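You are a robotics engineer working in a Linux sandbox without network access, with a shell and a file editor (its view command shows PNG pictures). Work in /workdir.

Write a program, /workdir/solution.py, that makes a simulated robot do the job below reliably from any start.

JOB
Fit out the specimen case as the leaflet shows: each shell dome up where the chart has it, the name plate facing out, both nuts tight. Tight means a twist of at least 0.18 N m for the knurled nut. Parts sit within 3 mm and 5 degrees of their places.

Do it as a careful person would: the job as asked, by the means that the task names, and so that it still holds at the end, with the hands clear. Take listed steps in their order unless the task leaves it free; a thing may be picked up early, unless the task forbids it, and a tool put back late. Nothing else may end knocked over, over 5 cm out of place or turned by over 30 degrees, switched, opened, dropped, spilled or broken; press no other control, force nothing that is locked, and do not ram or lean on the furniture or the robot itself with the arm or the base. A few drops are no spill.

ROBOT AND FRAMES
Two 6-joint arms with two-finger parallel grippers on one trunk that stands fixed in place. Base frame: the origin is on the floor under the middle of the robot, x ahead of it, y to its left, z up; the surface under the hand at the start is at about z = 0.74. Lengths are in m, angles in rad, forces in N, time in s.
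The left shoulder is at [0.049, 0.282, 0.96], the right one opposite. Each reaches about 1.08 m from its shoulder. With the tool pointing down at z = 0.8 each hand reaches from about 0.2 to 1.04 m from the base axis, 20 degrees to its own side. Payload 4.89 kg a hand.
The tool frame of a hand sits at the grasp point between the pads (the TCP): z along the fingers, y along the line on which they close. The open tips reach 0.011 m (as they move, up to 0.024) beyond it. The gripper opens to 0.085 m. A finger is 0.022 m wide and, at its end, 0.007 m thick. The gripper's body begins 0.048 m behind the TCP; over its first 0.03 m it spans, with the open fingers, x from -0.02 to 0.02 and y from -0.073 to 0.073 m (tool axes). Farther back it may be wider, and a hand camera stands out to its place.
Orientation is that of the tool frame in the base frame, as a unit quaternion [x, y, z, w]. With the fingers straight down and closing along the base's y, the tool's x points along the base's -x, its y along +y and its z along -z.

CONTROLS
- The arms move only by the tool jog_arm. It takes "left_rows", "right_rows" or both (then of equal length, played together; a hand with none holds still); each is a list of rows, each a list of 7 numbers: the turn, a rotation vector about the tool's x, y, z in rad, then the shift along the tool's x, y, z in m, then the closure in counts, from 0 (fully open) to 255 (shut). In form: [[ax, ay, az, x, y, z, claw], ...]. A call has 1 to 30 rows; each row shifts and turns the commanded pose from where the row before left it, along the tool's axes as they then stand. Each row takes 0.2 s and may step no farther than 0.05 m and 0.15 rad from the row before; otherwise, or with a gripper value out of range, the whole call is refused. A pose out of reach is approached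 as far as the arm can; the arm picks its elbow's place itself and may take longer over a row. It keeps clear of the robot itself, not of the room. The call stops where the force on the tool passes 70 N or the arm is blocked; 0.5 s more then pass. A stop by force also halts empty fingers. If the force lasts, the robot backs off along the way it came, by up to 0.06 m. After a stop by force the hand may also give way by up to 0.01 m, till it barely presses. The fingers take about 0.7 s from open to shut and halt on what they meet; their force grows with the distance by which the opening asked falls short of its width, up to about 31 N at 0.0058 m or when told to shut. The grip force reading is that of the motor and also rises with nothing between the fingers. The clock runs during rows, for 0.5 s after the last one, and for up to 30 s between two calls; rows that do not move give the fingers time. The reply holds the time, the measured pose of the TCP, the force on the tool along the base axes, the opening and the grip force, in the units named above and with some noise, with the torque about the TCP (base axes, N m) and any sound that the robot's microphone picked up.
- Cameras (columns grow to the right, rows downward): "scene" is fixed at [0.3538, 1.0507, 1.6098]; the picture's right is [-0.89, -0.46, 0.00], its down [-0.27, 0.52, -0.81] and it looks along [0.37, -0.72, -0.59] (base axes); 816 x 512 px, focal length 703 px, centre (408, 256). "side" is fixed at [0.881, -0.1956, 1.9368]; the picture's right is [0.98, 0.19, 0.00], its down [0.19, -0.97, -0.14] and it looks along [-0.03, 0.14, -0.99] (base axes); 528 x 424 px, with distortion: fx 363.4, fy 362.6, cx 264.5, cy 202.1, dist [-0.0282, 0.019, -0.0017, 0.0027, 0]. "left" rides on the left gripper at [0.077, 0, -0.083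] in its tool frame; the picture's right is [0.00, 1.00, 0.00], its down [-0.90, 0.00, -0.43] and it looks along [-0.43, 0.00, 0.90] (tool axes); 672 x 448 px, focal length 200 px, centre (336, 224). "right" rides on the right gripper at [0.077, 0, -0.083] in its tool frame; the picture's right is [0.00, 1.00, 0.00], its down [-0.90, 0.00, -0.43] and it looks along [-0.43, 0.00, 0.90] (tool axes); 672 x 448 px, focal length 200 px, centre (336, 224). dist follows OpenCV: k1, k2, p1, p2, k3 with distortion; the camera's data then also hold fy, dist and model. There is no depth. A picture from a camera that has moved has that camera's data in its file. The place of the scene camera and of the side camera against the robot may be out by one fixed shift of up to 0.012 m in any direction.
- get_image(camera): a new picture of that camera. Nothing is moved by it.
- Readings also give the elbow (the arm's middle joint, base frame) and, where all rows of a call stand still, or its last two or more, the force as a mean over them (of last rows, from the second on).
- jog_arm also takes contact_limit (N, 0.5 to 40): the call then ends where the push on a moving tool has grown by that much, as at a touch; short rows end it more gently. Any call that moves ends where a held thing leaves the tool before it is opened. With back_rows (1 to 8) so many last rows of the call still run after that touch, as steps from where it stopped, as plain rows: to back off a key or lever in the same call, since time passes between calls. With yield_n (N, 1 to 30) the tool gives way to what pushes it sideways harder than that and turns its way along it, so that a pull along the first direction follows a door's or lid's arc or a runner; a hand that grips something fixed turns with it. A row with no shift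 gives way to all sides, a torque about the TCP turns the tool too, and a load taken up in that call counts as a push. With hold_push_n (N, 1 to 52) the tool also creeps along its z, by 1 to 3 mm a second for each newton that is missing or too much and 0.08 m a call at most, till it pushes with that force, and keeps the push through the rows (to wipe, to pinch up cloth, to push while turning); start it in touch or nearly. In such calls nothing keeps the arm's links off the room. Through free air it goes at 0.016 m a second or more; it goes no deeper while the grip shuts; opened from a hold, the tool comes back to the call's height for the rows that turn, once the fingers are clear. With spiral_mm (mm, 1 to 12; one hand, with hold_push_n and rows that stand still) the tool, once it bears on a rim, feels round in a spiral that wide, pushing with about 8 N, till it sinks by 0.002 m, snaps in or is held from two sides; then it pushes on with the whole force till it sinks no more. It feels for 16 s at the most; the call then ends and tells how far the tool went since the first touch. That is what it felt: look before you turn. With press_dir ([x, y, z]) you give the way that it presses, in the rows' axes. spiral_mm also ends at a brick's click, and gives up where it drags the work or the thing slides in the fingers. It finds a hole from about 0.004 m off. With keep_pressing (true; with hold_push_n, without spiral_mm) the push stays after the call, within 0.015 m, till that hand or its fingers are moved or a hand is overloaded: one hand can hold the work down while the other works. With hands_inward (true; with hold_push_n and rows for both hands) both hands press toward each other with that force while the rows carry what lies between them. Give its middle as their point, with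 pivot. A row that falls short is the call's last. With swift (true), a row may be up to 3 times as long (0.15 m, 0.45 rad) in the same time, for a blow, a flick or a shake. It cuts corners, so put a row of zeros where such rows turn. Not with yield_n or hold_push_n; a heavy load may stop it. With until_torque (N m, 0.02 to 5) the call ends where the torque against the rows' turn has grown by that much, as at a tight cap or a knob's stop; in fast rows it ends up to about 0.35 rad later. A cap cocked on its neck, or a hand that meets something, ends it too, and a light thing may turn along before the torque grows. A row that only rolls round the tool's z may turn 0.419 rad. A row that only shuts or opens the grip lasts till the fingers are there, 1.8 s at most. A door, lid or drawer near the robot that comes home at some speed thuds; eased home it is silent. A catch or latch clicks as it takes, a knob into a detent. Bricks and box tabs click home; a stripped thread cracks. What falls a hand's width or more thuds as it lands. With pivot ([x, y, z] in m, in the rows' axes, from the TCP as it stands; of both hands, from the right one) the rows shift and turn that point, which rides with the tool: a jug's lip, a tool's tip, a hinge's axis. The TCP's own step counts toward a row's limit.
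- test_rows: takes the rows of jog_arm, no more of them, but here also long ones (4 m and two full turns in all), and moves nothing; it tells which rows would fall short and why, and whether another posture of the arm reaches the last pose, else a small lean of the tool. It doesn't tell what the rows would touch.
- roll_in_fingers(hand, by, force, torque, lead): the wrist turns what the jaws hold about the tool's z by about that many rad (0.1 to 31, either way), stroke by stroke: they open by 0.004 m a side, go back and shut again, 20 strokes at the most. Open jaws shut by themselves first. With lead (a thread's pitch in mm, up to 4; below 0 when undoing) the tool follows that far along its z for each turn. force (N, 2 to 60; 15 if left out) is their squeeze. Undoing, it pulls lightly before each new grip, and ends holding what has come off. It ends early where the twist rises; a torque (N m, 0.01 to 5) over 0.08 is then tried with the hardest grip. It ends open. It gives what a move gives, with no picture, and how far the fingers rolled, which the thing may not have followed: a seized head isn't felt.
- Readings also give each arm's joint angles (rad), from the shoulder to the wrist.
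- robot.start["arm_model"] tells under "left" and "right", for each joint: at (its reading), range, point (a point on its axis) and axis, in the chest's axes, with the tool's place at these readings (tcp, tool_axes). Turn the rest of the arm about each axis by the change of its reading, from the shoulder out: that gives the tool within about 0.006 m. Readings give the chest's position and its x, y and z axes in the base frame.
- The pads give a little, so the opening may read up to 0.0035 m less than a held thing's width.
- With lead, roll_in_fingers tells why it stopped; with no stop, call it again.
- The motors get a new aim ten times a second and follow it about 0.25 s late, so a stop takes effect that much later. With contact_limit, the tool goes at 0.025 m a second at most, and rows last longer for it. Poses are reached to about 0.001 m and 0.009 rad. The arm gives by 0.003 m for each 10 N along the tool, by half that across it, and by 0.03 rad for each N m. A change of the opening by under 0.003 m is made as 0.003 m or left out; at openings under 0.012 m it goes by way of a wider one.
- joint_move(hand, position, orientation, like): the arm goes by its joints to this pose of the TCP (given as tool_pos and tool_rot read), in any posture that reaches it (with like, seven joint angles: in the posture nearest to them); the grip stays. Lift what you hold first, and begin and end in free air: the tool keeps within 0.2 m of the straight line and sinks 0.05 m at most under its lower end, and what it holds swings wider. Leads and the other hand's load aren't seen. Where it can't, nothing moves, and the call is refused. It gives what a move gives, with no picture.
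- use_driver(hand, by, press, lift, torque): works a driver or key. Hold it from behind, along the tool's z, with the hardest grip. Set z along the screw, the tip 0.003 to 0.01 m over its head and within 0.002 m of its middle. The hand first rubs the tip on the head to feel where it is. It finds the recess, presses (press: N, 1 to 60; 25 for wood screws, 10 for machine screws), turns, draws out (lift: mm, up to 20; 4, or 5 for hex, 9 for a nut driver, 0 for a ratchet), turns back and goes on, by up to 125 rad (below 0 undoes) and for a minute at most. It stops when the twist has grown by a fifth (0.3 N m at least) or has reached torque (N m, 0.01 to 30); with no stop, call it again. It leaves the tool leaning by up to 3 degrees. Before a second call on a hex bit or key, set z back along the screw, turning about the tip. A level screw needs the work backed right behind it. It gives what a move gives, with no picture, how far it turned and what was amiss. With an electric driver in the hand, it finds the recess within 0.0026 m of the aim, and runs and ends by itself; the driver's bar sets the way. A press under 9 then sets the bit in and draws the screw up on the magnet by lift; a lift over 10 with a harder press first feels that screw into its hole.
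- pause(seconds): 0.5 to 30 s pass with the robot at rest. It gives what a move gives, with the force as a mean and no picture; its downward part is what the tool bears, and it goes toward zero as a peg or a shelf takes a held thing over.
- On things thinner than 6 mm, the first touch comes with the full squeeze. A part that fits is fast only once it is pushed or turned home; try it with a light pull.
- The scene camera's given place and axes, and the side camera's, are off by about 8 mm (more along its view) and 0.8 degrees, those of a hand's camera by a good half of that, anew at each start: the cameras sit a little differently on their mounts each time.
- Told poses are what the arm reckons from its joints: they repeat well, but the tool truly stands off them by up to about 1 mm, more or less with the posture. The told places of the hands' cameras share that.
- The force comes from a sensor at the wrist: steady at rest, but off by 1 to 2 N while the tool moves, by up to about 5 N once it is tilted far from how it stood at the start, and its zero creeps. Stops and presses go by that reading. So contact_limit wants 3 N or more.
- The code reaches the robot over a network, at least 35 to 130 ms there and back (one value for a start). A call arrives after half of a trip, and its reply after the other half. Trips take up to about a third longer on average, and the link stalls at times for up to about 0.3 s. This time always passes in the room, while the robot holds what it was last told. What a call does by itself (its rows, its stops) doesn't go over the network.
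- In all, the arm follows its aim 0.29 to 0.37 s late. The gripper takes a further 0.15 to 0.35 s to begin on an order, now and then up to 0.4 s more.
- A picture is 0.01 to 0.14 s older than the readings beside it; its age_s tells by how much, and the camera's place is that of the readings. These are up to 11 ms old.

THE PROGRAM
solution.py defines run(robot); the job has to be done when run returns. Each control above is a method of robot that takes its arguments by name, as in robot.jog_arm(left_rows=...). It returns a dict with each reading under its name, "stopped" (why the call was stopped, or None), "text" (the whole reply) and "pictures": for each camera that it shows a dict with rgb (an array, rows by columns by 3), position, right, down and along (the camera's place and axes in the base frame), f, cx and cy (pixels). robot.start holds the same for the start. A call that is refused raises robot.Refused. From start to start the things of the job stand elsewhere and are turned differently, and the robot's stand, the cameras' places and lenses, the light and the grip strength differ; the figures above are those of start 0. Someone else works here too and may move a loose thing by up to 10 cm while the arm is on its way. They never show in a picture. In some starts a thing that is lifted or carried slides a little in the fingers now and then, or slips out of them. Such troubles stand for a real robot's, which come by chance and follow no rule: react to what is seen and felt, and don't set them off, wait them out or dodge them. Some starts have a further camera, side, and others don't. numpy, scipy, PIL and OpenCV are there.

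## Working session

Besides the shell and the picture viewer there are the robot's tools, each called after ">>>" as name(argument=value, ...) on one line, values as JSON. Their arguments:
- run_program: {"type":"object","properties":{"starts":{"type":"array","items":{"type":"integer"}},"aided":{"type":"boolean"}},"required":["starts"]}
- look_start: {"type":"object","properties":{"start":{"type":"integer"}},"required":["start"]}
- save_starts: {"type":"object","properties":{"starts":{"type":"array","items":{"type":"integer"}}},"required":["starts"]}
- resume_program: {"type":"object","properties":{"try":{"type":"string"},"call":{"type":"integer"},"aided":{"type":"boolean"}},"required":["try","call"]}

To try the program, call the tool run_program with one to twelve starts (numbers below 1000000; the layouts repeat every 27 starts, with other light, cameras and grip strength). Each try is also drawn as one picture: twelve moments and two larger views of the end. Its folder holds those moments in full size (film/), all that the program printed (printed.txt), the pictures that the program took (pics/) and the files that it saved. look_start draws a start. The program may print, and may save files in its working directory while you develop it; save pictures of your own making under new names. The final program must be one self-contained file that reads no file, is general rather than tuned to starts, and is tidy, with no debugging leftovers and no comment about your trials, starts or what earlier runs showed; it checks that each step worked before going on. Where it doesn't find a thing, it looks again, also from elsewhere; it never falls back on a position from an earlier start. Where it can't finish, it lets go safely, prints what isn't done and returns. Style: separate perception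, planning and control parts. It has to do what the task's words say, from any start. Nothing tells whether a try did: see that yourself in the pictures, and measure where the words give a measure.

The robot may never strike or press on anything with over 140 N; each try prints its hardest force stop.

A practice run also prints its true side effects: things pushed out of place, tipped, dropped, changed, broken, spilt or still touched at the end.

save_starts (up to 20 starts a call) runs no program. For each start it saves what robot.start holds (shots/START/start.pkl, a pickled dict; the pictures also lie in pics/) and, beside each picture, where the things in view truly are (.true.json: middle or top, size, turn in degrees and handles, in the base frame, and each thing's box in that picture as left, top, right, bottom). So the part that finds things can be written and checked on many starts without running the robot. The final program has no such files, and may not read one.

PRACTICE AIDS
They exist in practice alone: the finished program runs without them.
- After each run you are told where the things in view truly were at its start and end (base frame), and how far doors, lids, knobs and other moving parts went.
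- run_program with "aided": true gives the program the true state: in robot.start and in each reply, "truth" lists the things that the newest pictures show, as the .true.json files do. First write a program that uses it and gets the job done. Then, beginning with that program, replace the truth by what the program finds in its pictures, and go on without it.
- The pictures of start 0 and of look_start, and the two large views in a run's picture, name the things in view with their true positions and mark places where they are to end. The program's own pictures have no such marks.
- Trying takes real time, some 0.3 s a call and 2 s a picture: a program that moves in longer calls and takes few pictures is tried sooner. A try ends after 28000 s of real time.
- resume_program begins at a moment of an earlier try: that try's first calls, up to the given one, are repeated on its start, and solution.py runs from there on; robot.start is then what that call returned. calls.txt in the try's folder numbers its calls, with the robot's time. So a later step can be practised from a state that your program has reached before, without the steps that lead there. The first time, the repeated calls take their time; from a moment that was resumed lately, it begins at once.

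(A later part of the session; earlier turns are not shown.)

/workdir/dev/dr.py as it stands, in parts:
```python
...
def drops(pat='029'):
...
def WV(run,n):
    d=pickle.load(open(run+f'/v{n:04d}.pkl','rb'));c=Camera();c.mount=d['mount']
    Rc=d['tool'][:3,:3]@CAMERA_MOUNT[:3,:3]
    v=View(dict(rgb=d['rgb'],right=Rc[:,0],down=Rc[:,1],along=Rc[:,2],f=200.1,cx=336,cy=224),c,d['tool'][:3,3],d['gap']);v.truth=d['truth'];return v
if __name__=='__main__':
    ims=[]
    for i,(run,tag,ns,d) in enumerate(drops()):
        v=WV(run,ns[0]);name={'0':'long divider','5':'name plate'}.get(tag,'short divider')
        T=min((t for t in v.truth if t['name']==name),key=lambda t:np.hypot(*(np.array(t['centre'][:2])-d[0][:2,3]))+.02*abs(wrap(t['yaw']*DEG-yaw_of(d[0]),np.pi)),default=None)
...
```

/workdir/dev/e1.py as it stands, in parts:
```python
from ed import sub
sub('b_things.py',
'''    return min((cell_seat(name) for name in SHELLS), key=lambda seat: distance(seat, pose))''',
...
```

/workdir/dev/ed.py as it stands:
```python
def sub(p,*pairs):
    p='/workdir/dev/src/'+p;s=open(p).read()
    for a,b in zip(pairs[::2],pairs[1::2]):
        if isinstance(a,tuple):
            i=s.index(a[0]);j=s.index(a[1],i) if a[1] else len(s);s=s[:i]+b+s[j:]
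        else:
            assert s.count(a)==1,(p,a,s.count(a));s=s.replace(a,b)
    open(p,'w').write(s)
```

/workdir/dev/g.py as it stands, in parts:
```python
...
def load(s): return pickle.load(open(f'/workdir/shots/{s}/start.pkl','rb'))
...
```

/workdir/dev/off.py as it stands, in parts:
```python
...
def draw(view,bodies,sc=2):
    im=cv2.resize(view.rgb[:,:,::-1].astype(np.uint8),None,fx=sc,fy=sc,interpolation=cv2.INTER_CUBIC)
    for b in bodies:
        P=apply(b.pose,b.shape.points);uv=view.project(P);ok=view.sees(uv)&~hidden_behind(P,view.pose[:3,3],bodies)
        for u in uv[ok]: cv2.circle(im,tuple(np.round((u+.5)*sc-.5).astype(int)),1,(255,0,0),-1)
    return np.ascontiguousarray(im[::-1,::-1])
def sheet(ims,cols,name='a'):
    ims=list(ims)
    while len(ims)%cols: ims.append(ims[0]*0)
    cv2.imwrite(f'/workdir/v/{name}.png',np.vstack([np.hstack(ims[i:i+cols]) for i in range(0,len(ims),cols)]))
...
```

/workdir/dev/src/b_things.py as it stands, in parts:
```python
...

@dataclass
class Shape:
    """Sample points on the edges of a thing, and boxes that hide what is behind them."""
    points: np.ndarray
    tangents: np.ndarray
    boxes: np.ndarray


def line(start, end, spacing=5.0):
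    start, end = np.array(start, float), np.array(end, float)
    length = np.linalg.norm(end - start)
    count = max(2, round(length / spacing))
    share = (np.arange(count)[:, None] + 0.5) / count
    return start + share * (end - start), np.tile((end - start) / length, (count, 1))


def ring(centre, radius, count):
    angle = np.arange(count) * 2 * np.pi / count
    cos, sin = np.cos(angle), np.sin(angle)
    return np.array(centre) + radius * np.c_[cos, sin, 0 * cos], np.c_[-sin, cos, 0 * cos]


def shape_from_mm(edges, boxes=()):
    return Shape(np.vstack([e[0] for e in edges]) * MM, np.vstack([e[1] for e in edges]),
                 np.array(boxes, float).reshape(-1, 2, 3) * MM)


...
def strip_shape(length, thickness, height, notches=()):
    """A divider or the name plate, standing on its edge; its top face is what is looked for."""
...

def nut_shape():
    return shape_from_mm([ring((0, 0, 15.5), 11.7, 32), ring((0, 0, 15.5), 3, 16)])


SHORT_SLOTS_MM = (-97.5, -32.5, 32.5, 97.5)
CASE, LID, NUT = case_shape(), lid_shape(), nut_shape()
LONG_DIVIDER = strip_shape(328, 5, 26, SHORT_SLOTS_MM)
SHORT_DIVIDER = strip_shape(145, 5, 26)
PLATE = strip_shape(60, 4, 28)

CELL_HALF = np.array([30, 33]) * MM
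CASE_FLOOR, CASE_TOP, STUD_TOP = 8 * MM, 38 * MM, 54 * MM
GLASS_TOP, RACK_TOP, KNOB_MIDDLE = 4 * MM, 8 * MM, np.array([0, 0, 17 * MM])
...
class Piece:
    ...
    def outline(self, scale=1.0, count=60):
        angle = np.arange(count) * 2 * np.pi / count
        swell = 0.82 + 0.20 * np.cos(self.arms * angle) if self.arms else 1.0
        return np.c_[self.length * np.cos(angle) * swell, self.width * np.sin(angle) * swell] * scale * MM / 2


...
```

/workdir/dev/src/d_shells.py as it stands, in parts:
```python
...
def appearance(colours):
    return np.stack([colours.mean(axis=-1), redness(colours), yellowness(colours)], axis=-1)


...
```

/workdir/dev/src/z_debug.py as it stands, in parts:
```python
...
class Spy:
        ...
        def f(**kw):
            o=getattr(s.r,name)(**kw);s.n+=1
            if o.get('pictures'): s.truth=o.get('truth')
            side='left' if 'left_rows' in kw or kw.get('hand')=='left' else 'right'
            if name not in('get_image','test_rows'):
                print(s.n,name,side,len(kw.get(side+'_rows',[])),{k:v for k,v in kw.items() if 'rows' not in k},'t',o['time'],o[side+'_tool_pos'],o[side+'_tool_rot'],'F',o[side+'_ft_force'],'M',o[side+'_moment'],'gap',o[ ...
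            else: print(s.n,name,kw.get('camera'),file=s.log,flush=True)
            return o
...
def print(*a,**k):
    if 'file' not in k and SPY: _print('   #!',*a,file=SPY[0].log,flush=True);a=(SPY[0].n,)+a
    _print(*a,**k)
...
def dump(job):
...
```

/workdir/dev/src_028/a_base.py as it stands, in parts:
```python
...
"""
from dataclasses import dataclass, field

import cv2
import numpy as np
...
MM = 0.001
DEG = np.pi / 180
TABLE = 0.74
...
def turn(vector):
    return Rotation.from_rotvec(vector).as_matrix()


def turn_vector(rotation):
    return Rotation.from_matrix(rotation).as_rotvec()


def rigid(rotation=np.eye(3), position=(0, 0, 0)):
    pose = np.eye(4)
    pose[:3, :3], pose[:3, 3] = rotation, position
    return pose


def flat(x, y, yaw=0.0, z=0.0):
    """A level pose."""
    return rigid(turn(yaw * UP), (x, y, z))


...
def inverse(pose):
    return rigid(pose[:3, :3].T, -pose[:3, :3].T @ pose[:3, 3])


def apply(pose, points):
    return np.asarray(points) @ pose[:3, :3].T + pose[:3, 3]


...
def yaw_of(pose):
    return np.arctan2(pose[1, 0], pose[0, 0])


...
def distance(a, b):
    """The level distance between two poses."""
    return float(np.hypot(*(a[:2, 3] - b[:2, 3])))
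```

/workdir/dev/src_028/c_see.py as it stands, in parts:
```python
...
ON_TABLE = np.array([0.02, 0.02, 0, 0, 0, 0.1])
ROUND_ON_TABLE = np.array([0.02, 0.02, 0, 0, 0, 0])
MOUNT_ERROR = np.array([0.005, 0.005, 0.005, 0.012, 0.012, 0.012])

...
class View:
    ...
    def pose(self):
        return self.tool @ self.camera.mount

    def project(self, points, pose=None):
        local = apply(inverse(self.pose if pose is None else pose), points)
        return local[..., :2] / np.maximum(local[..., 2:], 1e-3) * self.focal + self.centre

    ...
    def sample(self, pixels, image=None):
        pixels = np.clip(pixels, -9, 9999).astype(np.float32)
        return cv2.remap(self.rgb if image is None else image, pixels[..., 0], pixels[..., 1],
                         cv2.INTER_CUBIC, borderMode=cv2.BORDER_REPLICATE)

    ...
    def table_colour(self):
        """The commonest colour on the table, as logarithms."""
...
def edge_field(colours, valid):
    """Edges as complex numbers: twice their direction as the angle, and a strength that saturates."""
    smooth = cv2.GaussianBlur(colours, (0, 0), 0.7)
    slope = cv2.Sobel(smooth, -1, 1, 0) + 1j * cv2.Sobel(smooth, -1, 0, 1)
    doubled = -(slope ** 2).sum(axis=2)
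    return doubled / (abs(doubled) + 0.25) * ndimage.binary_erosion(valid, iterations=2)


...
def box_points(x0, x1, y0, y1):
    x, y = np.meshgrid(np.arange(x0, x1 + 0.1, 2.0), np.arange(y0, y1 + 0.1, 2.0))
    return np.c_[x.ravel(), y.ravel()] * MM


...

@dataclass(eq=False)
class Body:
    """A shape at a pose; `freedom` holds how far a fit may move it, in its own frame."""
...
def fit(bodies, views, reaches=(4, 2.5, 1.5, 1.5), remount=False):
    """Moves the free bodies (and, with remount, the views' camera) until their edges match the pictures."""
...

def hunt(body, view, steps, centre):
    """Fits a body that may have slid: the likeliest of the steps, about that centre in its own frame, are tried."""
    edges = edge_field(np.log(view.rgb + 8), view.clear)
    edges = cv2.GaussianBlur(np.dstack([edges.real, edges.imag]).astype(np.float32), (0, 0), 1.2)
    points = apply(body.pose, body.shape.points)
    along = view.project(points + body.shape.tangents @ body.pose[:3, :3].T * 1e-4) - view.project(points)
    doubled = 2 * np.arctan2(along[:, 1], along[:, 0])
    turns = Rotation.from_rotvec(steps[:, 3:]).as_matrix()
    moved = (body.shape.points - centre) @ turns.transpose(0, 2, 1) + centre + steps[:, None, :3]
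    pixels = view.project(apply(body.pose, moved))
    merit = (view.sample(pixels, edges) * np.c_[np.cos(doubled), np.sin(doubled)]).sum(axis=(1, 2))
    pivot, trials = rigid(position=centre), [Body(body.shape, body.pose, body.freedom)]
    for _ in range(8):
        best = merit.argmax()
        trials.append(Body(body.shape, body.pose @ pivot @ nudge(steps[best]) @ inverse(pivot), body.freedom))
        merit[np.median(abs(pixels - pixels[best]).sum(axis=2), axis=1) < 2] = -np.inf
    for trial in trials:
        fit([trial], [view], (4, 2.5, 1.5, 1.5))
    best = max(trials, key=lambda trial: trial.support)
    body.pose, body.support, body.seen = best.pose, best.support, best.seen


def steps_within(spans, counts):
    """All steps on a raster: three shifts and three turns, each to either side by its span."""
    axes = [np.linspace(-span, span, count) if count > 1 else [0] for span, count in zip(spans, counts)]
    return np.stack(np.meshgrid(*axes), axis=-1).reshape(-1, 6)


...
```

View /workdir/v/a.png

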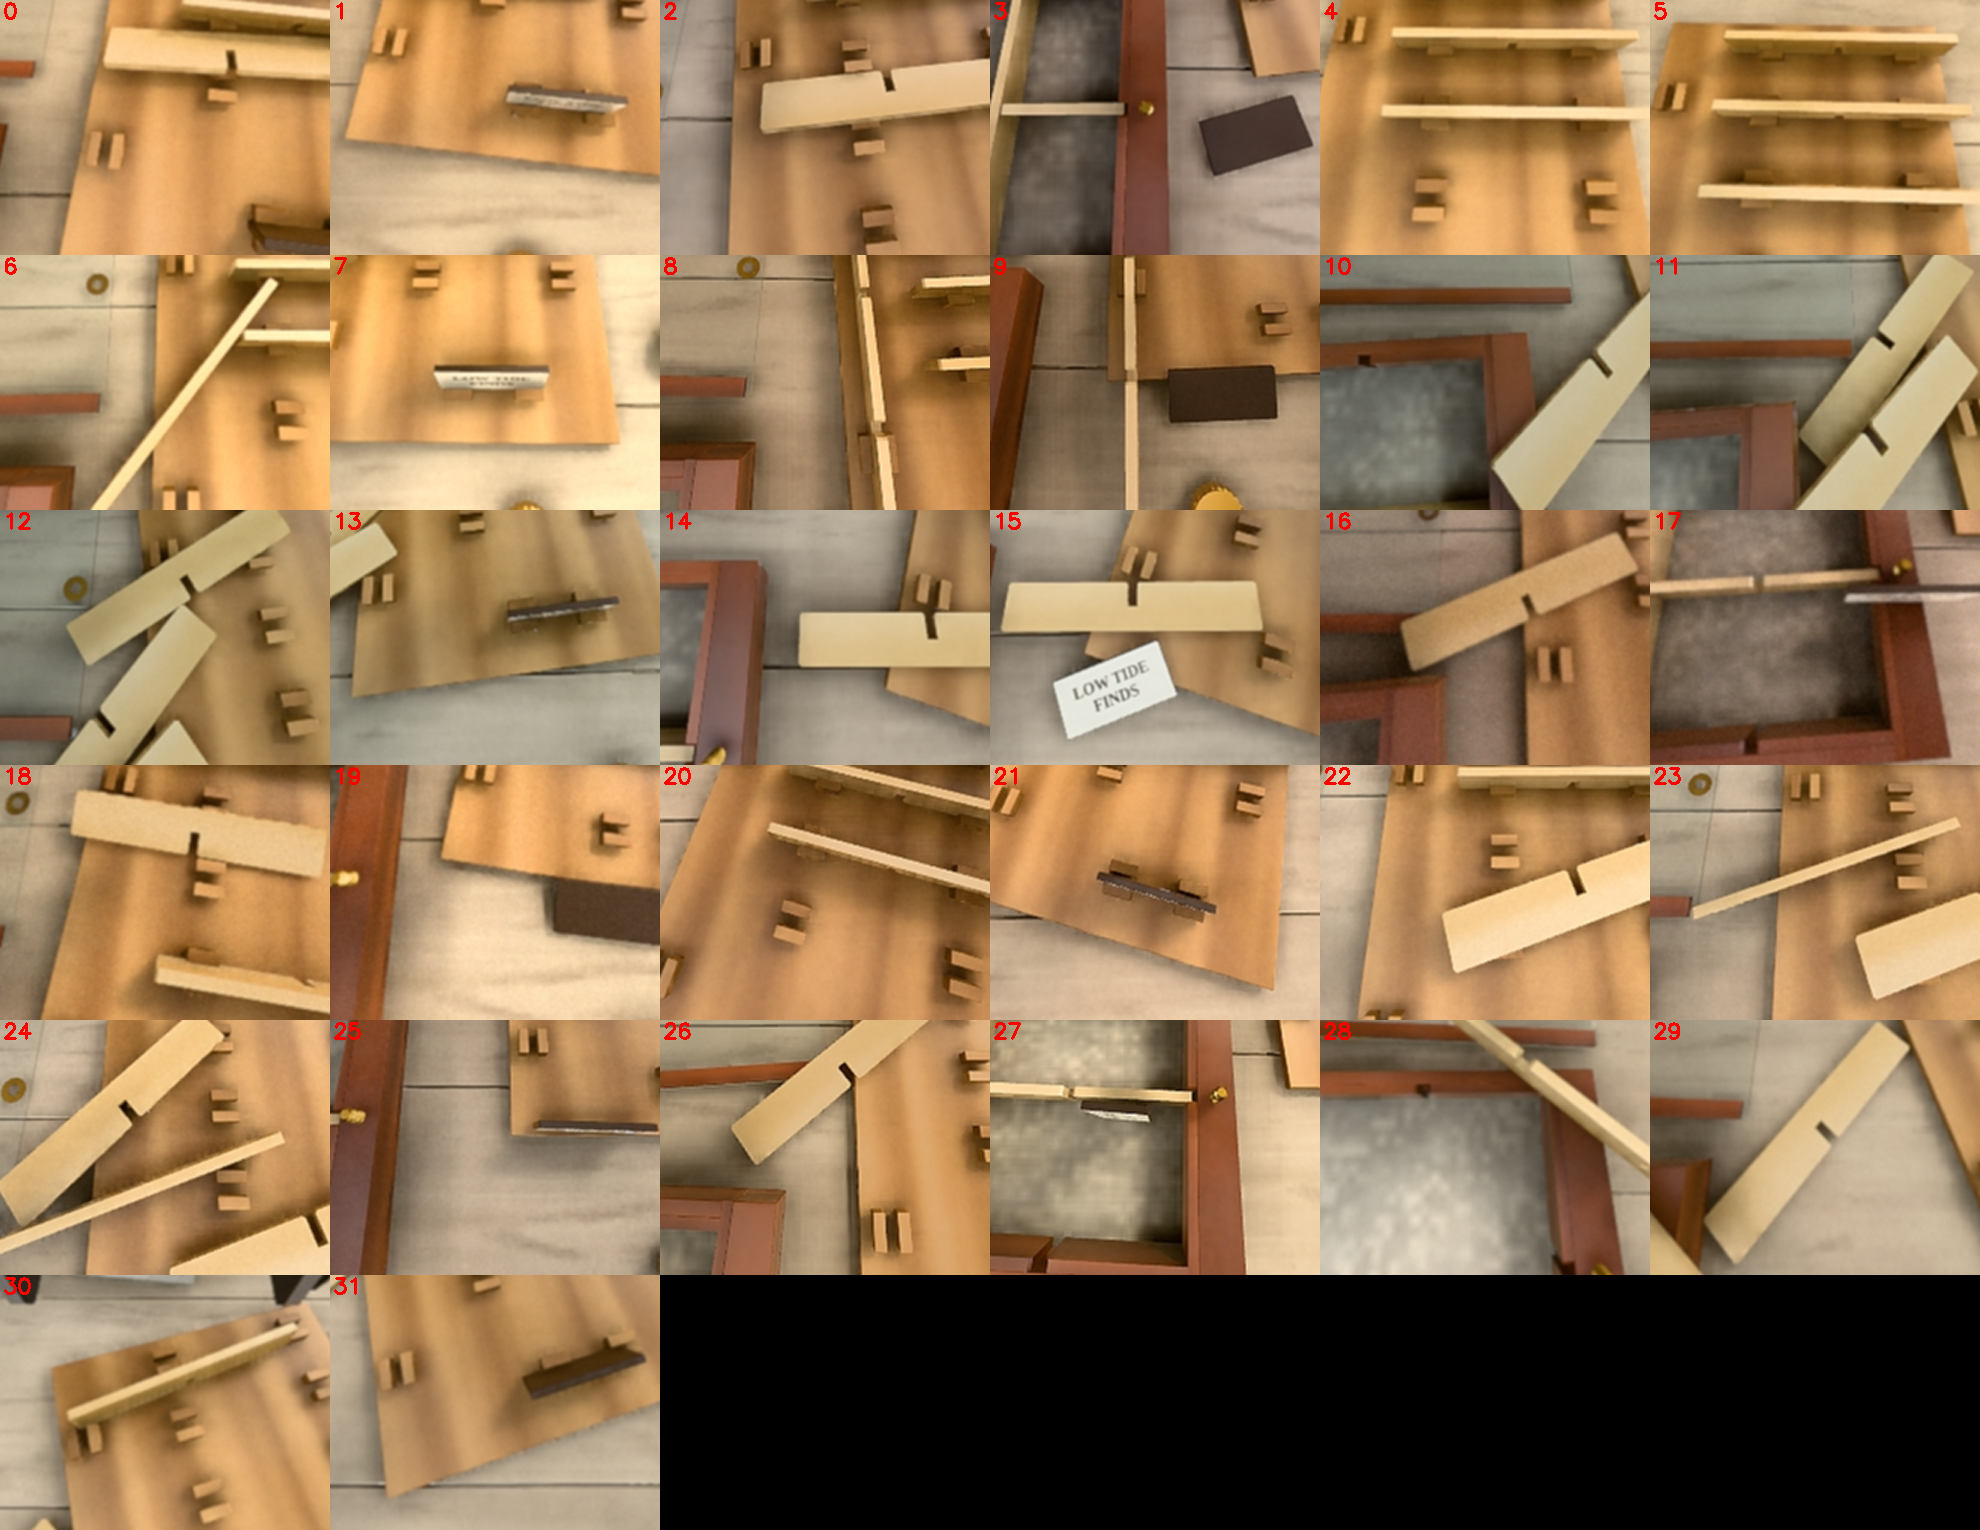

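```bash
cd /workdir/dev
cat > e3.py <<'E'
from ed import sub
sub('b_things.py',
'''def nut_shape():''','''def fallen_shape(strip, notches=()):
    """A strip with all its edges, as it may show them after a fall. A notch is given by the middle of its mouth."""
    (half, side, height), edges = strip.boxes[0, 1] / MM, []
    for y in (-side, side):
        edges += [line((-half, y, z), (half, y, z), half / 10) for z in (0, height)]
        edges += [line((x, y, 0), (x, y, height), 5) for x in (-half, half)]
        edges += [line((x + d, y, z), (x + d, y, height / 2), 3) for x, z in notches for d in (-3, 3)]
    edges += [line((x, -side, z), (x, side, z)) for x in (-half, half) for z in (0, height)]
    return shape_from_mm(edges, strip.boxes / MM)


def nut_shape():''',
'''PLATE = strip_shape(60, 4, 28)
''','''PLATE = strip_shape(60, 4, 28)
FALLEN = {LONG_DIVIDER: fallen_shape(LONG_DIVIDER, [(x, 26) for x in SHORT_SLOTS_MM]),
          SHORT_DIVIDER: fallen_shape(SHORT_DIVIDER, [(0, 0)]), PLATE: fallen_shape(PLATE), LID: LID}
''',
'''@dataclass
class Shape:''','''@dataclass(eq=False)
class Shape:''',
'''    boxes: np.ndarray

''','''    boxes: np.ndarray

    @property
    def middle(self):
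        return self.boxes.mean(axis=(0, 1))

''')
sub('c_see.py',
('def hunt(','def steps_within'),
'''def edge_picture(view, blur, blank=()):
    """The blurred edges of a picture, without those of the bodies that are known."""
    valid = view.clear.astype(np.uint8)
    for body in blank:
        for low, high in body.shape.boxes:
            corners = apply(body.pose, list(product(*zip(low - MM, high + MM))))
            cv2.fillConvexPoly(valid, cv2.convexHull(view.project(corners).clip(-9999, 9999).astype(np.int32)), 0)
    edges = edge_field(np.log(view.rgb + 8), valid > 0)
    return cv2.GaussianBlur(np.dstack([edges.real, edges.imag]).astype(np.float32), (0, 0), blur)


def stepped(poses, steps, centre):
    """Poses after steps (three shifts, three turns), each made about that centre in the pose's own frame."""
    moves = np.tile(np.eye(4), (len(steps), 1, 1))
    moves[:, :3, :3] = Rotation.from_rotvec(steps[:, 3:]).as_matrix()
    moves[:, :3, 3] = centre + steps[:, :3] - moves[:, :3, :3] @ centre
    return poses @ moves


def edge_merits(shape, poses, view, edges, every=1):
    """For each pose, how well the edges of the picture follow those of the shape."""
    merits, points = [], np.c_[shape.points, np.ones(len(shape.points))][::every].T.astype(np.float32)
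    for local in np.array_split((inverse(view.pose) @ poses).astype(np.float32), len(poses) // 5000 + 1):
        (x, y, z), (dx, dy, dz) = (np.moveaxis(part, 1, 0) for part in (
            local[:, :3] @ points, local[:, :3, :3] @ shape.tangents[::every].T.astype(np.float32)))
        found = view.sample(np.dstack([x / z, y / z]) * view.focal + view.centre, edges)
        along = (dx * z - x * dz) + 1j * (dy * z - y * dz)
        merits.append(((found[..., 0] - 1j * found[..., 1]) * along ** 2 / (abs(along) ** 2 + 1e-12)).real.mean(axis=1))
    return np.concatenate(merits)


def best_fit(body, poses, merits, views, count=8):
    """Fits the body from where it is and from the likeliest distinct poses, and keeps the best."""
    trials, points = [Body(body.shape, body.pose, body.freedom)], body.shape.points[::8]
    pixels = views[0].project(points @ poses[:, :3, :3].transpose(0, 2, 1) + poses[:, None, :3, 3])
    for _ in range(count):
        best = merits.argmax()
        trials.append(Body(body.shape, poses[best], body.freedom))
        merits[np.median(abs(pixels - pixels[best]).sum(axis=2), axis=1) < 2] = -np.inf
    for trial in trials:
        fit([trial], views, (4, 2.5, 1.5, 1.5))
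    best = max(trials, key=lambda trial: trial.support)
    body.pose, body.support, body.seen = best.pose, best.support, best.seen


def hunt(body, view, steps, centre):
    """Fits a body that may have slid by one of the steps, about that centre in its own frame."""
    poses = stepped(body.pose, steps, centre)
    best_fit(body, poses, edge_merits(body.shape, poses, view, edge_picture(view, 1.2)), [view])


def find_fallen(shape, near, views, blank):
    """A strip or the lid that has fallen near a pose, standing or lying: random poses are bettered step by step."""
    random, count, every = np.random.default_rng(0), 150000, len(shape.points) // 40
    places = np.c_[random.normal(0, 0.035, (count, 2)) + near[:2, 3], random.triangular(0, 0.015, 0.06, count) + TABLE]
    angles = random.normal(0, (18, 5, 10), (count, 3)) * DEG + (yaw_of(near), 0, 0)
    angles[:, 2] += (shape is not LID) * random.choice((0, 0, -90 * DEG, 90 * DEG), count)
    poses = np.tile(np.eye(4), (count, 1, 1))
    poses[:, :3, :3] = Rotation.from_euler("ZYX", angles).as_matrix()
    poses[:, :3, 3] = places - poses[:, :3, :3] @ shape.middle
    spread = np.array([3, 1, 1, *(np.array([0.6, 1, 1]) / abs(shape.points - shape.middle).max(axis=0)[[1 if shape is LID else 2, 0, 0]])]) * MM
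    for blur, keep in ((3, 1000), (3, 600), (2.5, 400), (2, 300), (2, 200), (1.5, 150), (1.2, 100), (1, 60), (1, 40)):
        merits = sum(edge_merits(shape, poses, view, edge_picture(view, blur, blank), every) for view in views)
        best = merits.reshape(-1, 50).argmax(axis=1) + np.arange(0, len(poses), 50)
        best = best[np.argsort(-merits[best])[:keep]]
        kept, merits = poses[best], merits[best]
        steps = random.normal(0, spread * blur, (keep * 50, 6)) * (random.random((keep * 50, 6)) < 0.5)
        poses = stepped(kept.repeat(50, axis=0), steps, shape.middle)
    body = Body(shape, kept[0], ANYHOW)
    best_fit(body, kept, merits, views)
    return body


''',
'''ROUND_ON_TABLE = np.array([0.02, 0.02, 0, 0, 0, 0])
''','''ANYHOW = np.array([0.01, 0.01, 0.01, 0.2, 0.1, 0.1])
''')
sub('a_base.py','''from dataclasses import dataclass, field
''','''from dataclasses import dataclass, field
from itertools import product
''')
E
grep -c ROUND_ON_TABLE src/*.py; python3 e3.py; nproc
cat > ff.py <<'E'
from dr import *
import multiprocessing as mp
cv2.setNumThreads(1)
D=drops()
def one(i):
    run,tag,ns,(pose,in_rack,seated,case,rack,lid)=D[i]
    vs=[WV(run,n) for n in ns];shape={'0':LONG_DIVIDER,'5':PLATE}.get(tag,SHORT_DIVIDER)
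    kind=lambda p,k: Body(k,p)
    blank=[]
    for p in in_rack:
        o=inverse(rack)@p;blank.append(Body(LONG_DIVIDER if abs(o[1,3])<.03 else PLATE if o[0,3]<-.04 else SHORT_DIVIDER,p))
    for p in seated: blank.append(Body(LONG_DIVIDER if distance(p,case)<.01 else SHORT_DIVIDER,p))
    t=time.time();b=find_fallen(FALLEN[shape],pose,vs,blank);t=time.time()-t
    c=apply(b.pose,b.shape.middle);name={'0':'long divider','5':'name plate'}.get(tag,'short divider')
    T=min((x for x in vs[0].truth if x['name']==name),key=lambda x:np.linalg.norm(np.array(x['centre'])-c))
    s='%d %s t%.0f sup %.2f n %d err %s tilt %.0f/%d'%(i,tag,t,b.support,b.seen,np.round((c-T['centre'])*1e3).astype(int),np.arccos(b.pose[2,2])/DEG,T['tilt'])
    im=draw(vs[0],[b],2)[::-1,::-1];u=(vs[0].project(c)+.5)*2
    im=np.ascontiguousarray(cv2.getRectSubPix(np.ascontiguousarray(im),(330,250),(float(u[0]),float(u[1])))[::-1,::-1]);cv2.putText(im,f'{i}',(3,18),0,.7,(0,0,255),2)
    return s,im
if __name__=='__main__':
    ids=[int(a) for a in sys.argv[1:]] or range(len(D))
    with mp.Pool(4) as p: R=p.map(one,ids)
    print('\n'.join(r[0] for r in R));sheet([r[1] for r in R],6)
E
OMP_NUM_THREADS=1 python3 ff.py
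```

```text
src/a_base.py:0
src/b_things.py:0
src/c_see.py:1
src/d_shells.py:0
src/e_plan.py:0
src/f_ctl.py:0
src/g_job.py:0
src/z_debug.py:0
2
0 1 t8 sup 0.93 n 285 err [-1 -1  0] tilt 115/115
1 5 t9 sup 0.82 n 344 err [74 -8 -9] tilt 31/5
2 3 t9 sup 0.66 n 285 err [-1 -1 -2] tilt 80/67
3 5 t9 sup 0.93 n 319 err [-1  0  0] tilt 92/90
4 2 t8 sup 0.91 n 315 err [0 1 0] tilt 3/0
5 3 t8 sup 0.63 n 341 err [-1  0 -4] tilt 3/0
6 4 t8 sup 0.86 n 326 err [-1  0  0] tilt 1/0
7 5 t9 sup 0.81 n 366 err [111  28   1] tilt 35/16
8 0 t8 sup 0.58 n 427 err [35  2 -9] tilt 13/0
9 5 t9 sup 0.69 n 315 err [ 0 -1 -1] tilt 109/111
10 1 t8 sup 0.66 n 342 err [ 41  85 -19] tilt 16/99
11 3 t8 sup 0.94 n 305 err [-1  0  1] tilt 99/99
12 4 t8 sup 0.87 n 337 err [-1  0  0] tilt 75/75
13 5 t9 sup 0.66 n 327 err [-32   6  -3] tilt 11/0
14 1 t7 sup 0.95 n 358 err [0 1 0] tilt 88/90
15 5 t9 sup 0.83 n 336 err [0 0 0] tilt 99/81
16 4 t8 sup 0.83 n 315 err [0 0 0] tilt 90/90
17 5 t9 sup 0.64 n 349 err [ 87  49 -29] tilt 148/0
18 3 t8 sup 0.73 n 302 err [ 0  0 -1] tilt 69/66
19 5 t9 sup 0.78 n 362 err [-1  0 -7] tilt 97/107
20 2 t8 sup 0.87 n 293 err [0 0 0] tilt 0/0
21 5 t9 sup 0.82 n 329 err [ 0 -1  0] tilt 1/0
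22 2 t8 sup 0.91 n 292 err [ 0 -1  1] tilt 89/90
23 3 t8 sup 0.95 n 299 err [0 0 0] tilt 0/0
24 4 t8 sup 0.89 n 341 err [ 0 -1  1] tilt 90/90
25 5 t9 sup 0.87 n 251 err [ 1 -1 -1] tilt 2/1
26 4 t8 sup 0.83 n 343 err [0 0 0] tilt 80/80
27 5 t9 sup 0.80 n 332 err [ 79  -7 -15] tilt 3/90
28 0 t8 sup 0.38 n 423 err [ 45 152 -34] tilt 21/0
29 1 t8 sup 0.77 n 370 err [0 0 1] tilt 90/90
30 4 t8 sup 0.71 n 311 err [4 2 2] tilt 21/0
31 5 t8 sup 0.73 n 258 err [0 0 0] tilt 16/16
```

```bash
cd /workdir/dev; cat > ff2.py <<'E'
from dr import *
import multiprocessing as mp
cv2.setNumThreads(1)
D=drops()
def case_of(i):
    run,tag,ns,(pose,in_rack,seated,case,rack,lid)=D[i]
    vs=[WV(run,n) for n in ns];shape={'0':LONG_DIVIDER,'5':PLATE}.get(tag,SHORT_DIVIDER);blank=[]
    for p in in_rack:
        o=inverse(rack)@p;blank.append(Body(LONG_DIVIDER if abs(o[1,3])<.03 else PLATE if o[0,3]<-.04 else SHORT_DIVIDER,p))
    for p in seated: blank.append(Body(LONG_DIVIDER if distance(p,case)<.01 else SHORT_DIVIDER,p))
    name={'0':'long divider','5':'name plate'}.get(tag,'short divider')
    prev=[]
    for j in range(i):
        if D[j][0]==run: prev+=[np.array(case_of(j)[4]['centre'])]
    c=[t for t in vs[0].truth if t['name']==name and all(np.linalg.norm(np.array(t['centre'])-p)>.012 for p in prev) and all(distance(flat(*t['centre'][:2]),b.pose)>.004 for b in blank)]
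    T=min(c,key=lambda t:np.hypot(*(np.array(t['centre'][:2])-pose[:2,3])))
    return vs,shape,blank,pose,T
def true_pose(i):
    vs,shape,blank,pose,T=case_of(i);S=FALLEN[shape];rng=np.random.default_rng(1);n=20000
    ang=np.c_[T['yaw']*DEG+rng.normal(0,.03,n),rng.normal(0,.1,n),rng.choice((-1,1),n)*T['tilt']*DEG+rng.normal(0,.05,n)]
    if i==27: ang[:,1]+=np.pi/2;ang[:,2]=0;ang[:,0]=rng.uniform(-3,3,n)
    P=np.tile(np.eye(4),(n,1,1));P[:,:3,:3]=Rotation.from_euler('ZYX',ang).as_matrix();P[:,:3,3]=T['centre']+rng.normal(0,.0006,(n,3))-P[:,:3,:3]@S.middle
    m=sum(edge_merits(S,P,v,edge_picture(v,.8)) for v in vs);return P[m.argmax()]
if __name__=='__main__':
    with mp.Pool(2) as p: R=p.map(true_pose,range(len(D)))
    pickle.dump(R,open('true029.pkl','wb'))
    ims=[]
    for i in (1,5,7,8,10,13,17,19,28,30):
        vs,shape,blank,pose,T=case_of(i);b=Body(FALLEN[shape],R[i])
        for v in vs[1:3]:
            im=draw(v,[],2)[::-1,::-1];u=(v.project(np.array(T['centre']))+.5)*2
            im=np.ascontiguousarray(cv2.getRectSubPix(np.ascontiguousarray(im),(300,220),(float(u[0]),float(u[1])))[::-1,::-1]);cv2.putText(im,f'{i}',(3,18),0,.7,(0,0,255),2);ims.append(im)
    sheet(ims,4)
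E
OMP_NUM_THREADS=1 python3 ff2.py
```

```text
(no output)
```

View /workdir/v/a.png

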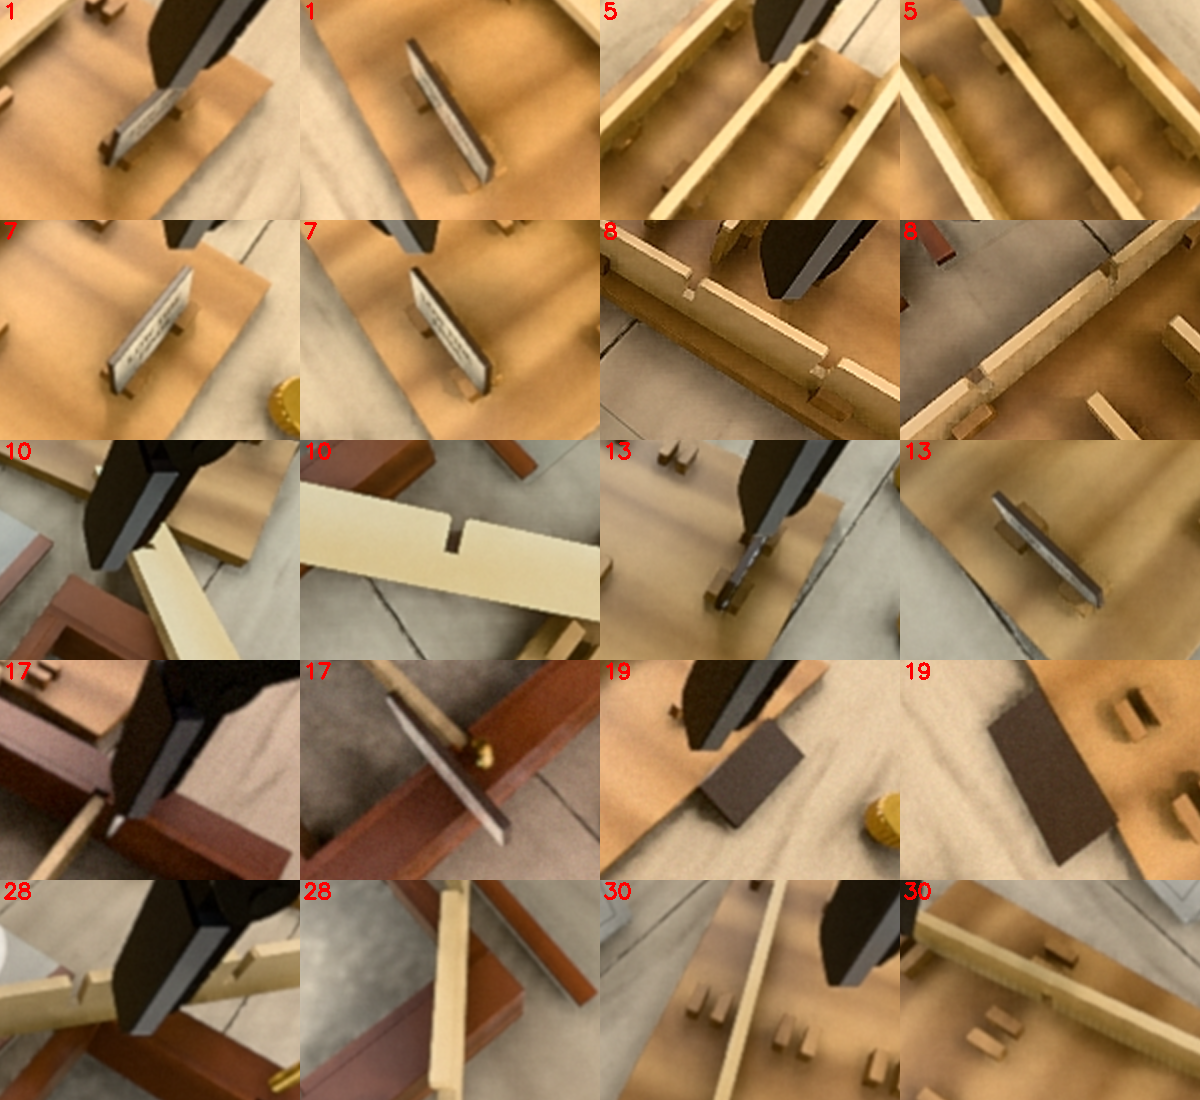

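```bash
cd /workdir/dev; cat > ff3.py <<'E'
from ff2 import *
R=pickle.load(open('true029.pkl','rb'))
for i in range(len(D)):
    vs,shape,blank,pose,T=case_of(i);P=R[i];(h,s,H)=shape.boxes[0,1]
    xs=np.linspace(-.8*h,.8*h,15)
    if T['tilt']<45: pts=np.c_[xs,0*xs,0*xs+H]
    else: pts=np.c_[xs,0*xs+s*np.sign(P[2,1]),0*xs+H/2]
    out=[]
    for v in (vs[0],vs[2]):
        c=np.log(np.maximum(v.sample(v.project(apply(P,pts))[None]),0)+8)-v.table_colour();out.append(np.round(np.median(appearance(c)[0],axis=0),2))
    rack=D[i][3][4];v=vs[0];g=box_points(-60,100,-80,-30);c=np.log(np.maximum(v.sample(v.project(apply(rack,np.c_[g,0*g[:,0]+.008]))[None]),0)+8)-v.table_colour()
    if i%2==0 or shape is PLATE: print(i,D[i][1],T['tilt'],*out,'rack',np.round(np.median(appearance(c)[0],axis=0),2))
E
python3 ff3.py
```

```text
0 1 115 [0.07 0.09 0.23] [-0.07  0.1   0.31] rack [-0.28  0.2   0.42]
1 5 5 [-0.71  0.07  0.04] [-1.23  0.23  0.42] rack [-0.36  0.2   0.46]
2 3 67 [0.29 0.09 0.23] [0.22 0.08 0.26] rack [-0.11  0.22  0.41]
3 5 90 [-0.84  0.17  0.12] [-0.9   0.19  0.13] rack [-0.25  0.15  0.2 ]
4 2 0 [0.07 0.01 0.05] [ 0.13 -0.05  0.02] rack [-0.53  0.18  0.39]
6 4 0 [ 0.24 -0.02  0.1 ] [ 0.21 -0.05  0.11] rack [-0.16  0.21  0.43]
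7 5 16 [-1.05  0.15  0.25] [-1.52  0.24  0.65] rack [-0.53  0.2   0.56]
8 0 0 [0.22 0.07 0.23] [0.2  0.05 0.19] rack [-0.49  0.23  0.55]
9 5 111 [-1.2   0.2   0.35] [-1.13  0.18  0.27] rack [-0.34  0.2   0.46]
10 1 99 [0.37 0.06 0.16] [0.33 0.08 0.19] rack [-0.02  0.18  0.33]
12 4 75 [0.26 0.1  0.31] [0.13 0.09 0.32] rack [0.03 0.21 0.44]
13 5 0 [-0.77  0.15  0.17] [-1.1   0.17  0.21] rack [-0.16  0.23  0.52]
14 1 90 [0.11 0.09 0.26] [0.14 0.08 0.23] rack [-0.67  0.21  0.49]
15 5 81 [ 0.33 -0.05 -0.09] [ 0.34 -0.06 -0.09] rack [-0.39  0.21  0.39]
16 4 90 [0.23 0.11 0.31] [0.15 0.11 0.34] rack [-0.03  0.19  0.35]
17 5 0 [-0.77  0.13  0.13] [-1.02  0.23  0.28] rack [0.13 0.11 0.16]
18 3 66 [0.31 0.06 0.15] [0.16 0.05 0.15] rack [-0.05  0.22  0.44]
19 5 107 [-0.9   0.18  0.25] [-1.13  0.16  0.2 ] rack [-0.03  0.18  0.33]
20 2 0 [0.15 0.02 0.09] [ 0.14 -0.02  0.07] rack [-0.46  0.19  0.4 ]
21 5 0 [-0.86  0.08  0.03] [-0.84  0.08  0.  ] rack [-0.4  0.2  0.5]
22 2 90 [0.2  0.05 0.14] [0.17 0.04 0.14] rack [-0.2   0.19  0.35]
24 4 90 [0.05 0.1  0.3 ] [-0.    0.09  0.31] rack [-0.26  0.2   0.35]
25 5 1 [-0.92  0.1   0.09] [-0.87  0.13  0.07] rack [-0.38  0.17  0.35]
26 4 80 [0.19 0.1  0.24] [0.11 0.1  0.28] rack [0.01 0.2  0.34]
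27 5 90 [-1.13  0.19  0.31] [-1.38  0.27  0.62] rack [0.14 0.12 0.12]
28 0 0 [0.2  0.06 0.21] [0.15 0.07 0.2 ] rack [-0.11  0.17  0.28]
30 4 0 [0.19 0.08 0.22] [ 0.14 -0.1  -0.07] rack [-0.16  0.21  0.41]
31 5 16 [-0.91  0.15  0.16] [-0.86  0.1   0.04] rack [-0.25  0.23  0.48]
```

```bash
cd /workdir/dev; cat > e4.py <<'E'
from ed import sub
sub('b_things.py',
('def fallen_shape(','def nut_shape'),
'''def loop(corners, z=0.0):
    """The edges round a level polygon; the long ones get fewer points."""
    return [line((*a, z), (*b, z), 1.5 + np.hypot(*np.subtract(a, b)) / 14) for a, b in zip(corners, corners[1:] + corners[:1])]


@dataclass
class Face:
    """What a thing shows from above after a fall: a counter-clockwise outline, and the pose of that in the thing.

    The face stands out from what is round it by the sum of the logarithms of its colours with these weights.
    """
    outline: Shape
    frame: np.ndarray
    weights: tuple


def strip_faces(strip, notches=(), side=1, bright=(1, 1, 1)):
    """The top, the front and the back of a strip. Its notches are in the upper side (1) or the lower one (-1)."""
    half, thick, height = strip.boxes[0, 1] / MM
    rim = [(x + dx, y) for x in reversed(notches) for dx, y in ((3, height / 2), (3, 0), (-3, 0), (-3, height / 2))]
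    flank = np.array([(-half, -height / 2), (half, -height / 2), (half, height / 2), *rim, (-half, height / 2)])
    outlines = ([(-half, -thick), (half, -thick), (half, thick), (-half, thick)], list(side * flank), list(-side * flank))
    frames = [flat(0, 0, 0, height * MM)] + [rigid(turn((s * np.pi / 2, 0, 0)), (0, -s * thick * MM, height * MM / 2))
                                             for s in (1, -1)]
    return [Face(shape_from_mm(loop(corners)), frame, (sign / 3,) * 3)
            for corners, frame, sign in zip(outlines, frames, bright)]


def lid_faces():
    rails = [loop([(-181.5, y), (181.5, y), (181.5, y + 10), (-181.5, y + 10)], 7.9) for y in (-77.5, 67.5)]
    return [Face(shape_from_mm([*rails[0], *rails[1], ring((0, 0, 24.5), 11, 12)]), np.eye(4), (1.5, -1, -0.5))]


''',
('FALLEN = {','\nCELL_HALF'),
'''FACES = {LONG_DIVIDER: strip_faces(LONG_DIVIDER, SHORT_SLOTS_MM), SHORT_DIVIDER: strip_faces(SHORT_DIVIDER, (0,), -1),
         PLATE: strip_faces(PLATE, bright=(-1, 1, -1)), LID: lid_faces()}
''',
'''
    @property
    def middle(self):
        return self.boxes.mean(axis=(0, 1))
''','')
sub('c_see.py',
('def edge_picture(','def steps_within'),
'''def stepped(poses, steps, centre=np.zeros(3)):
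    """Poses after steps (three shifts, three turns), each made about that centre in the pose's own frame."""
    moves = np.tile(np.eye(4), (len(steps), 1, 1))
    moves[:, :3, :3] = Rotation.from_rotvec(steps[:, 3:]).as_matrix()
    moves[:, :3, 3] = centre + steps[:, :3] - moves[:, :3, :3] @ centre
    return poses @ moves


def edge_merits(shape, poses, view, edges, blur, power):
    """For each pose, how well the shape follows edges that are given as their directions to that power."""
    edges = cv2.GaussianBlur(np.dstack([edges.real, edges.imag]).astype(np.float32), (0, 0), blur)
    points, tangents, merits = shape.points.T.astype(np.float32), shape.tangents.T.astype(np.float32), []
    for local in np.array_split((inverse(view.pose) @ poses).astype(np.float32), len(poses) // 5000 + 1):
        x, y, z = np.moveaxis(local[:, :3, :3] @ points + local[:, :3, 3:], 1, 0)
        dx, dy, dz = np.moveaxis(local[:, :3, :3] @ tangents, 1, 0)
        found = view.sample(np.dstack([x / z, y / z]) * view.focal + view.centre, edges)
        along = dx * z - x * dz + 1j * (dy * z - y * dz)
        merits.append(((found[..., 0] - 1j * found[..., 1]) * (along / (abs(along) + 1e-9)) ** power).real.mean(axis=1))
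    return np.concatenate(merits)


def hunt(body, view, steps, centre):
    """Fits a body that may have slid: the likeliest of the steps, about that centre in its own frame, are tried."""
    poses, trials = stepped(body.pose, steps, centre), [Body(body.shape, body.pose, body.freedom)]
    merit = edge_merits(body.shape, poses, view, edge_field(np.log(view.rgb + 8), view.clear), 1.2, 2)
    pixels = view.project(body.shape.points @ poses[:, :3, :3].transpose(0, 2, 1) + poses[:, None, :3, 3])
    for _ in range(8):
        best = merit.argmax()
        trials.append(Body(body.shape, poses[best], body.freedom))
        merit[np.median(abs(pixels - pixels[best]).sum(axis=2), axis=1) < 2] = -np.inf
    for trial in trials:
        fit([trial], [view], (4, 2.5, 1.5, 1.5))
    best = max(trials, key=lambda trial: trial.support)
    body.pose, body.support, body.seen = best.pose, best.support, best.seen


def face_edges(view, face, blank):
    """The directions in which the face's outline would run along the edges of a picture, but for known bodies."""
    valid = view.clear.astype(np.uint8)
    for body in blank:
        for low, high in body.shape.boxes:
            corners = view.project(apply(body.pose, list(product(*zip(low - MM, high + MM)))))
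            cv2.fillConvexPoly(valid, cv2.convexHull(corners.clip(-9999, 9999).astype(np.int32)), 0)
    tint = cv2.GaussianBlur(np.log(view.rgb + 8) @ face.weights, (0, 0), 0.7)
    slope = cv2.Sobel(tint, -1, 1, 0) + 1j * cv2.Sobel(tint, -1, 0, 1)
    return 1j * slope / np.hypot(abs(slope), SAT) * valid

SAT=0.4
def find_face(face, near, views, blank):
    """The pose of a face that lies about level near a pose, and its merit: random poses are bettered step by step."""
    random, count = np.random.default_rng(0), 80000
    poses = np.tile(np.eye(4), (count, 1, 1))
    angles = random.normal(0, (18, 5, 10), (count, 3)) * DEG + (yaw_of(near), 0, 0)
    poses[:, :3, :3] = Rotation.from_euler("ZYX", angles).as_matrix()
    poses[:, :2, 3] = random.normal(near[:2, 3], 0.035, (count, 2))
    poses[:, 2, 3] = TABLE + face.frame[2, 3] * face.frame[2, 2] + random.triangular(0, 0.008, 0.055, count)
    length, width, _ = np.maximum(face.outline.points.max(axis=0), 0.012)
    spread = np.array([3, 1, 1, 1 / width, 1 / length, 1 / length]) * MM
    edges = [face_edges(view, face, blank) for view in views]
    for blur, keep in zip((3, 2.5, 2, 2, 1.5, 1.5, 1.2, 1, 0.7, 0.5, 0.5), (700, 400, 300, 200, 100, 70, 50, 40, 30, 20, 1)):
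        merits = np.mean([edge_merits(face.outline, poses, *pair, blur, 1) for pair in zip(views, edges)], axis=0)
        best = merits.reshape(-1, 50).argmax(axis=1) + np.arange(0, len(poses), 50)
        best = best[np.argsort(-merits[best])[:keep]]
        steps = random.normal(0, spread * blur, (keep * 50, 6)) * (random.random((keep * 50, 6)) < 0.4)
        poses, kept = stepped(poses[best].repeat(50, axis=0), steps), poses[best[0]]
    return kept, merits[best[0]]


''',
'''ANYHOW = np.array([0.01, 0.01, 0.01, 0.2, 0.1, 0.1])
''','')
E
python3 e4.py; cat > ff.py <<'E'
from ff2 import *
TP=pickle.load(open('true029.pkl','rb'))
def one(i):
    vs,shape,blank,pose,T=case_of(i)
    t=time.time();F=[find_face(f,pose,vs,blank) for f in FACES[shape]];t=time.time()-t
    k=int(np.argmax([f[1] for f in F]));face=FACES[shape][k];P=F[k][0]
    kt=0 if T['tilt']<45 else 1 if TP[i][2,1]<0 else 2
    ft=TP[i]@FACES[shape][kt].frame;o=inverse(ft)@P
    s='%d %s t%.0f face %d/%d %s err %s turn %s'%(i,D[i][1],t,k,kt,np.round([f[1] for f in F],2),np.round(o[:3,3]*1e3).astype(int),np.round(turn_vector(o[:3,:3])/DEG).astype(int))
    im=draw(vs[0],[Body(face.outline,P)],2)[::-1,::-1];u=(vs[0].project(P[:3,3])+.5)*2
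    im=np.ascontiguousarray(cv2.getRectSubPix(np.ascontiguousarray(im),(330,250),(float(u[0]),float(u[1])))[::-1,::-1]);cv2.putText(im,f'{i}',(3,18),0,.7,(0,0,255),2)
    return s,im
if __name__=='__main__':
    ids=[int(a) for a in sys.argv[1:]] or range(len(D))
    with mp.Pool(2) as p: R=p.map(one,ids)
    print('\n'.join(r[0] for r in R));sheet([r[1] for r in R],6)
E
OMP_NUM_THREADS=1 python3 ff.py
```

```text
0 1 t7 face 1/1 [0.45 0.73 0.58] err [0 0 0] turn [-5  0  0]
1 5 t5 face 0/0 [0.76 0.65 0.63] err [-11  65 -11] turn [24 12  8]
2 3 t7 face 2/2 [0.37 0.54 0.76] err [0 0 0] turn [-4 -1  0]
3 5 t5 face 2/2 [0.58 0.53 0.8 ] err [ 1  0 -2] turn [  5  12 179]
4 2 t7 face 0/0 [0.69 0.43 0.36] err [ 0  0 -1] turn [-1 -1  0]
5 3 t7 face 0/0 [0.85 0.44 0.39] err [ -1 -42   2] turn [-3 -1  0]
6 4 t8 face 0/0 [0.87 0.39 0.38] err [0 0 0] turn [6 1 0]
7 5 t6 face 2/0 [0.57 0.6  0.63] err [ 31 104  -1] turn [ 3 -2 15]
8 0 t15 face 0/0 [0.69 0.47 0.29] err [1 0 0] turn [-7  0  0]
9 5 t5 face 2/2 [0.47 0.44 0.76] err [-1  0 -2] turn [-2 -5  1]
10 1 t7 face 2/2 [0.42 0.55 0.67] err [0 0 0] turn [-1  0  0]
11 3 t7 face 2/2 [0.48 0.56 0.79] err [-44 -24  22] turn [12 17 -9]
12 4 t8 face 1/1 [0.55 0.88 0.78] err [0 0 0] turn [0 0 0]
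13 5 t5 face 0/0 [0.64 0.41 0.49] err [ 0  0 -1] turn [-9 -1  0]
14 1 t8 face 2/2 [0.46 0.68 0.84] err [-1  0 -1] turn [ 0 -1  0]
15 5 t5 face 1/1 [0.57 0.98 0.52] err [ 0  0 -1] turn [ 3 -1  0]
16 4 t7 face 1/1 [0.33 0.8  0.6 ] err [ 0  0 -1] turn [-3 -1  0]
17 5 t4 face 2/0 [0.55 0.45 0.63] err [-47  69 -20] turn [-24   3   4]
18 3 t6 face 1/1 [0.67 0.78 0.55] err [ 0  0 -1] turn [ 3 -1  1]
19 5 t4 face 2/2 [0.57 0.44 0.8 ] err [-2  0 -1] turn [ 4 -5  1]
20 2 t7 face 0/0 [0.73 0.36 0.32] err [ 0  0 -1] turn [1 1 0]
21 5 t4 face 2/0 [0.47 0.45 0.55] err [ 30  92 -18] turn [ 27 -13 -14]
22 2 t6 face 2/2 [0.5  0.62 0.78] err [0 0 0] turn [0 0 0]
23 3 t6 face 0/0 [0.76 0.45 0.41] err [0 0 0] turn [ 1 -1  0]
24 4 t7 face 2/1 [0.84 0.87 0.89] err [  29 -115    3] turn [ -2  -1 -25]
25 5 t5 face 0/0 [0.59 0.57 0.52] err [0 0 0] turn [19 -2  0]
26 4 t7 face 1/1 [0.45 0.91 0.68] err [ 0  0 -1] turn [0 0 0]
27 5 t4 face 2/1 [0.51 0.48 0.58] err [ 4 -1 63] turn [ 84 -84 -56]
28 0 t14 face 0/0 [0.45 0.32 0.27] err [1 0 1] turn [0 0 0]
29 1 t7 face 1/1 [0.29 0.88 0.66] err [0 0 0] turn [-4  0  0]
30 4 t6 face 0/0 [0.83 0.4  0.44] err [ 1  1 -1] turn [4 0 0]
31 5 t4 face 0/0 [0.72 0.42 0.48] err [-30 -35   7] turn [ 29 -23   2]
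```

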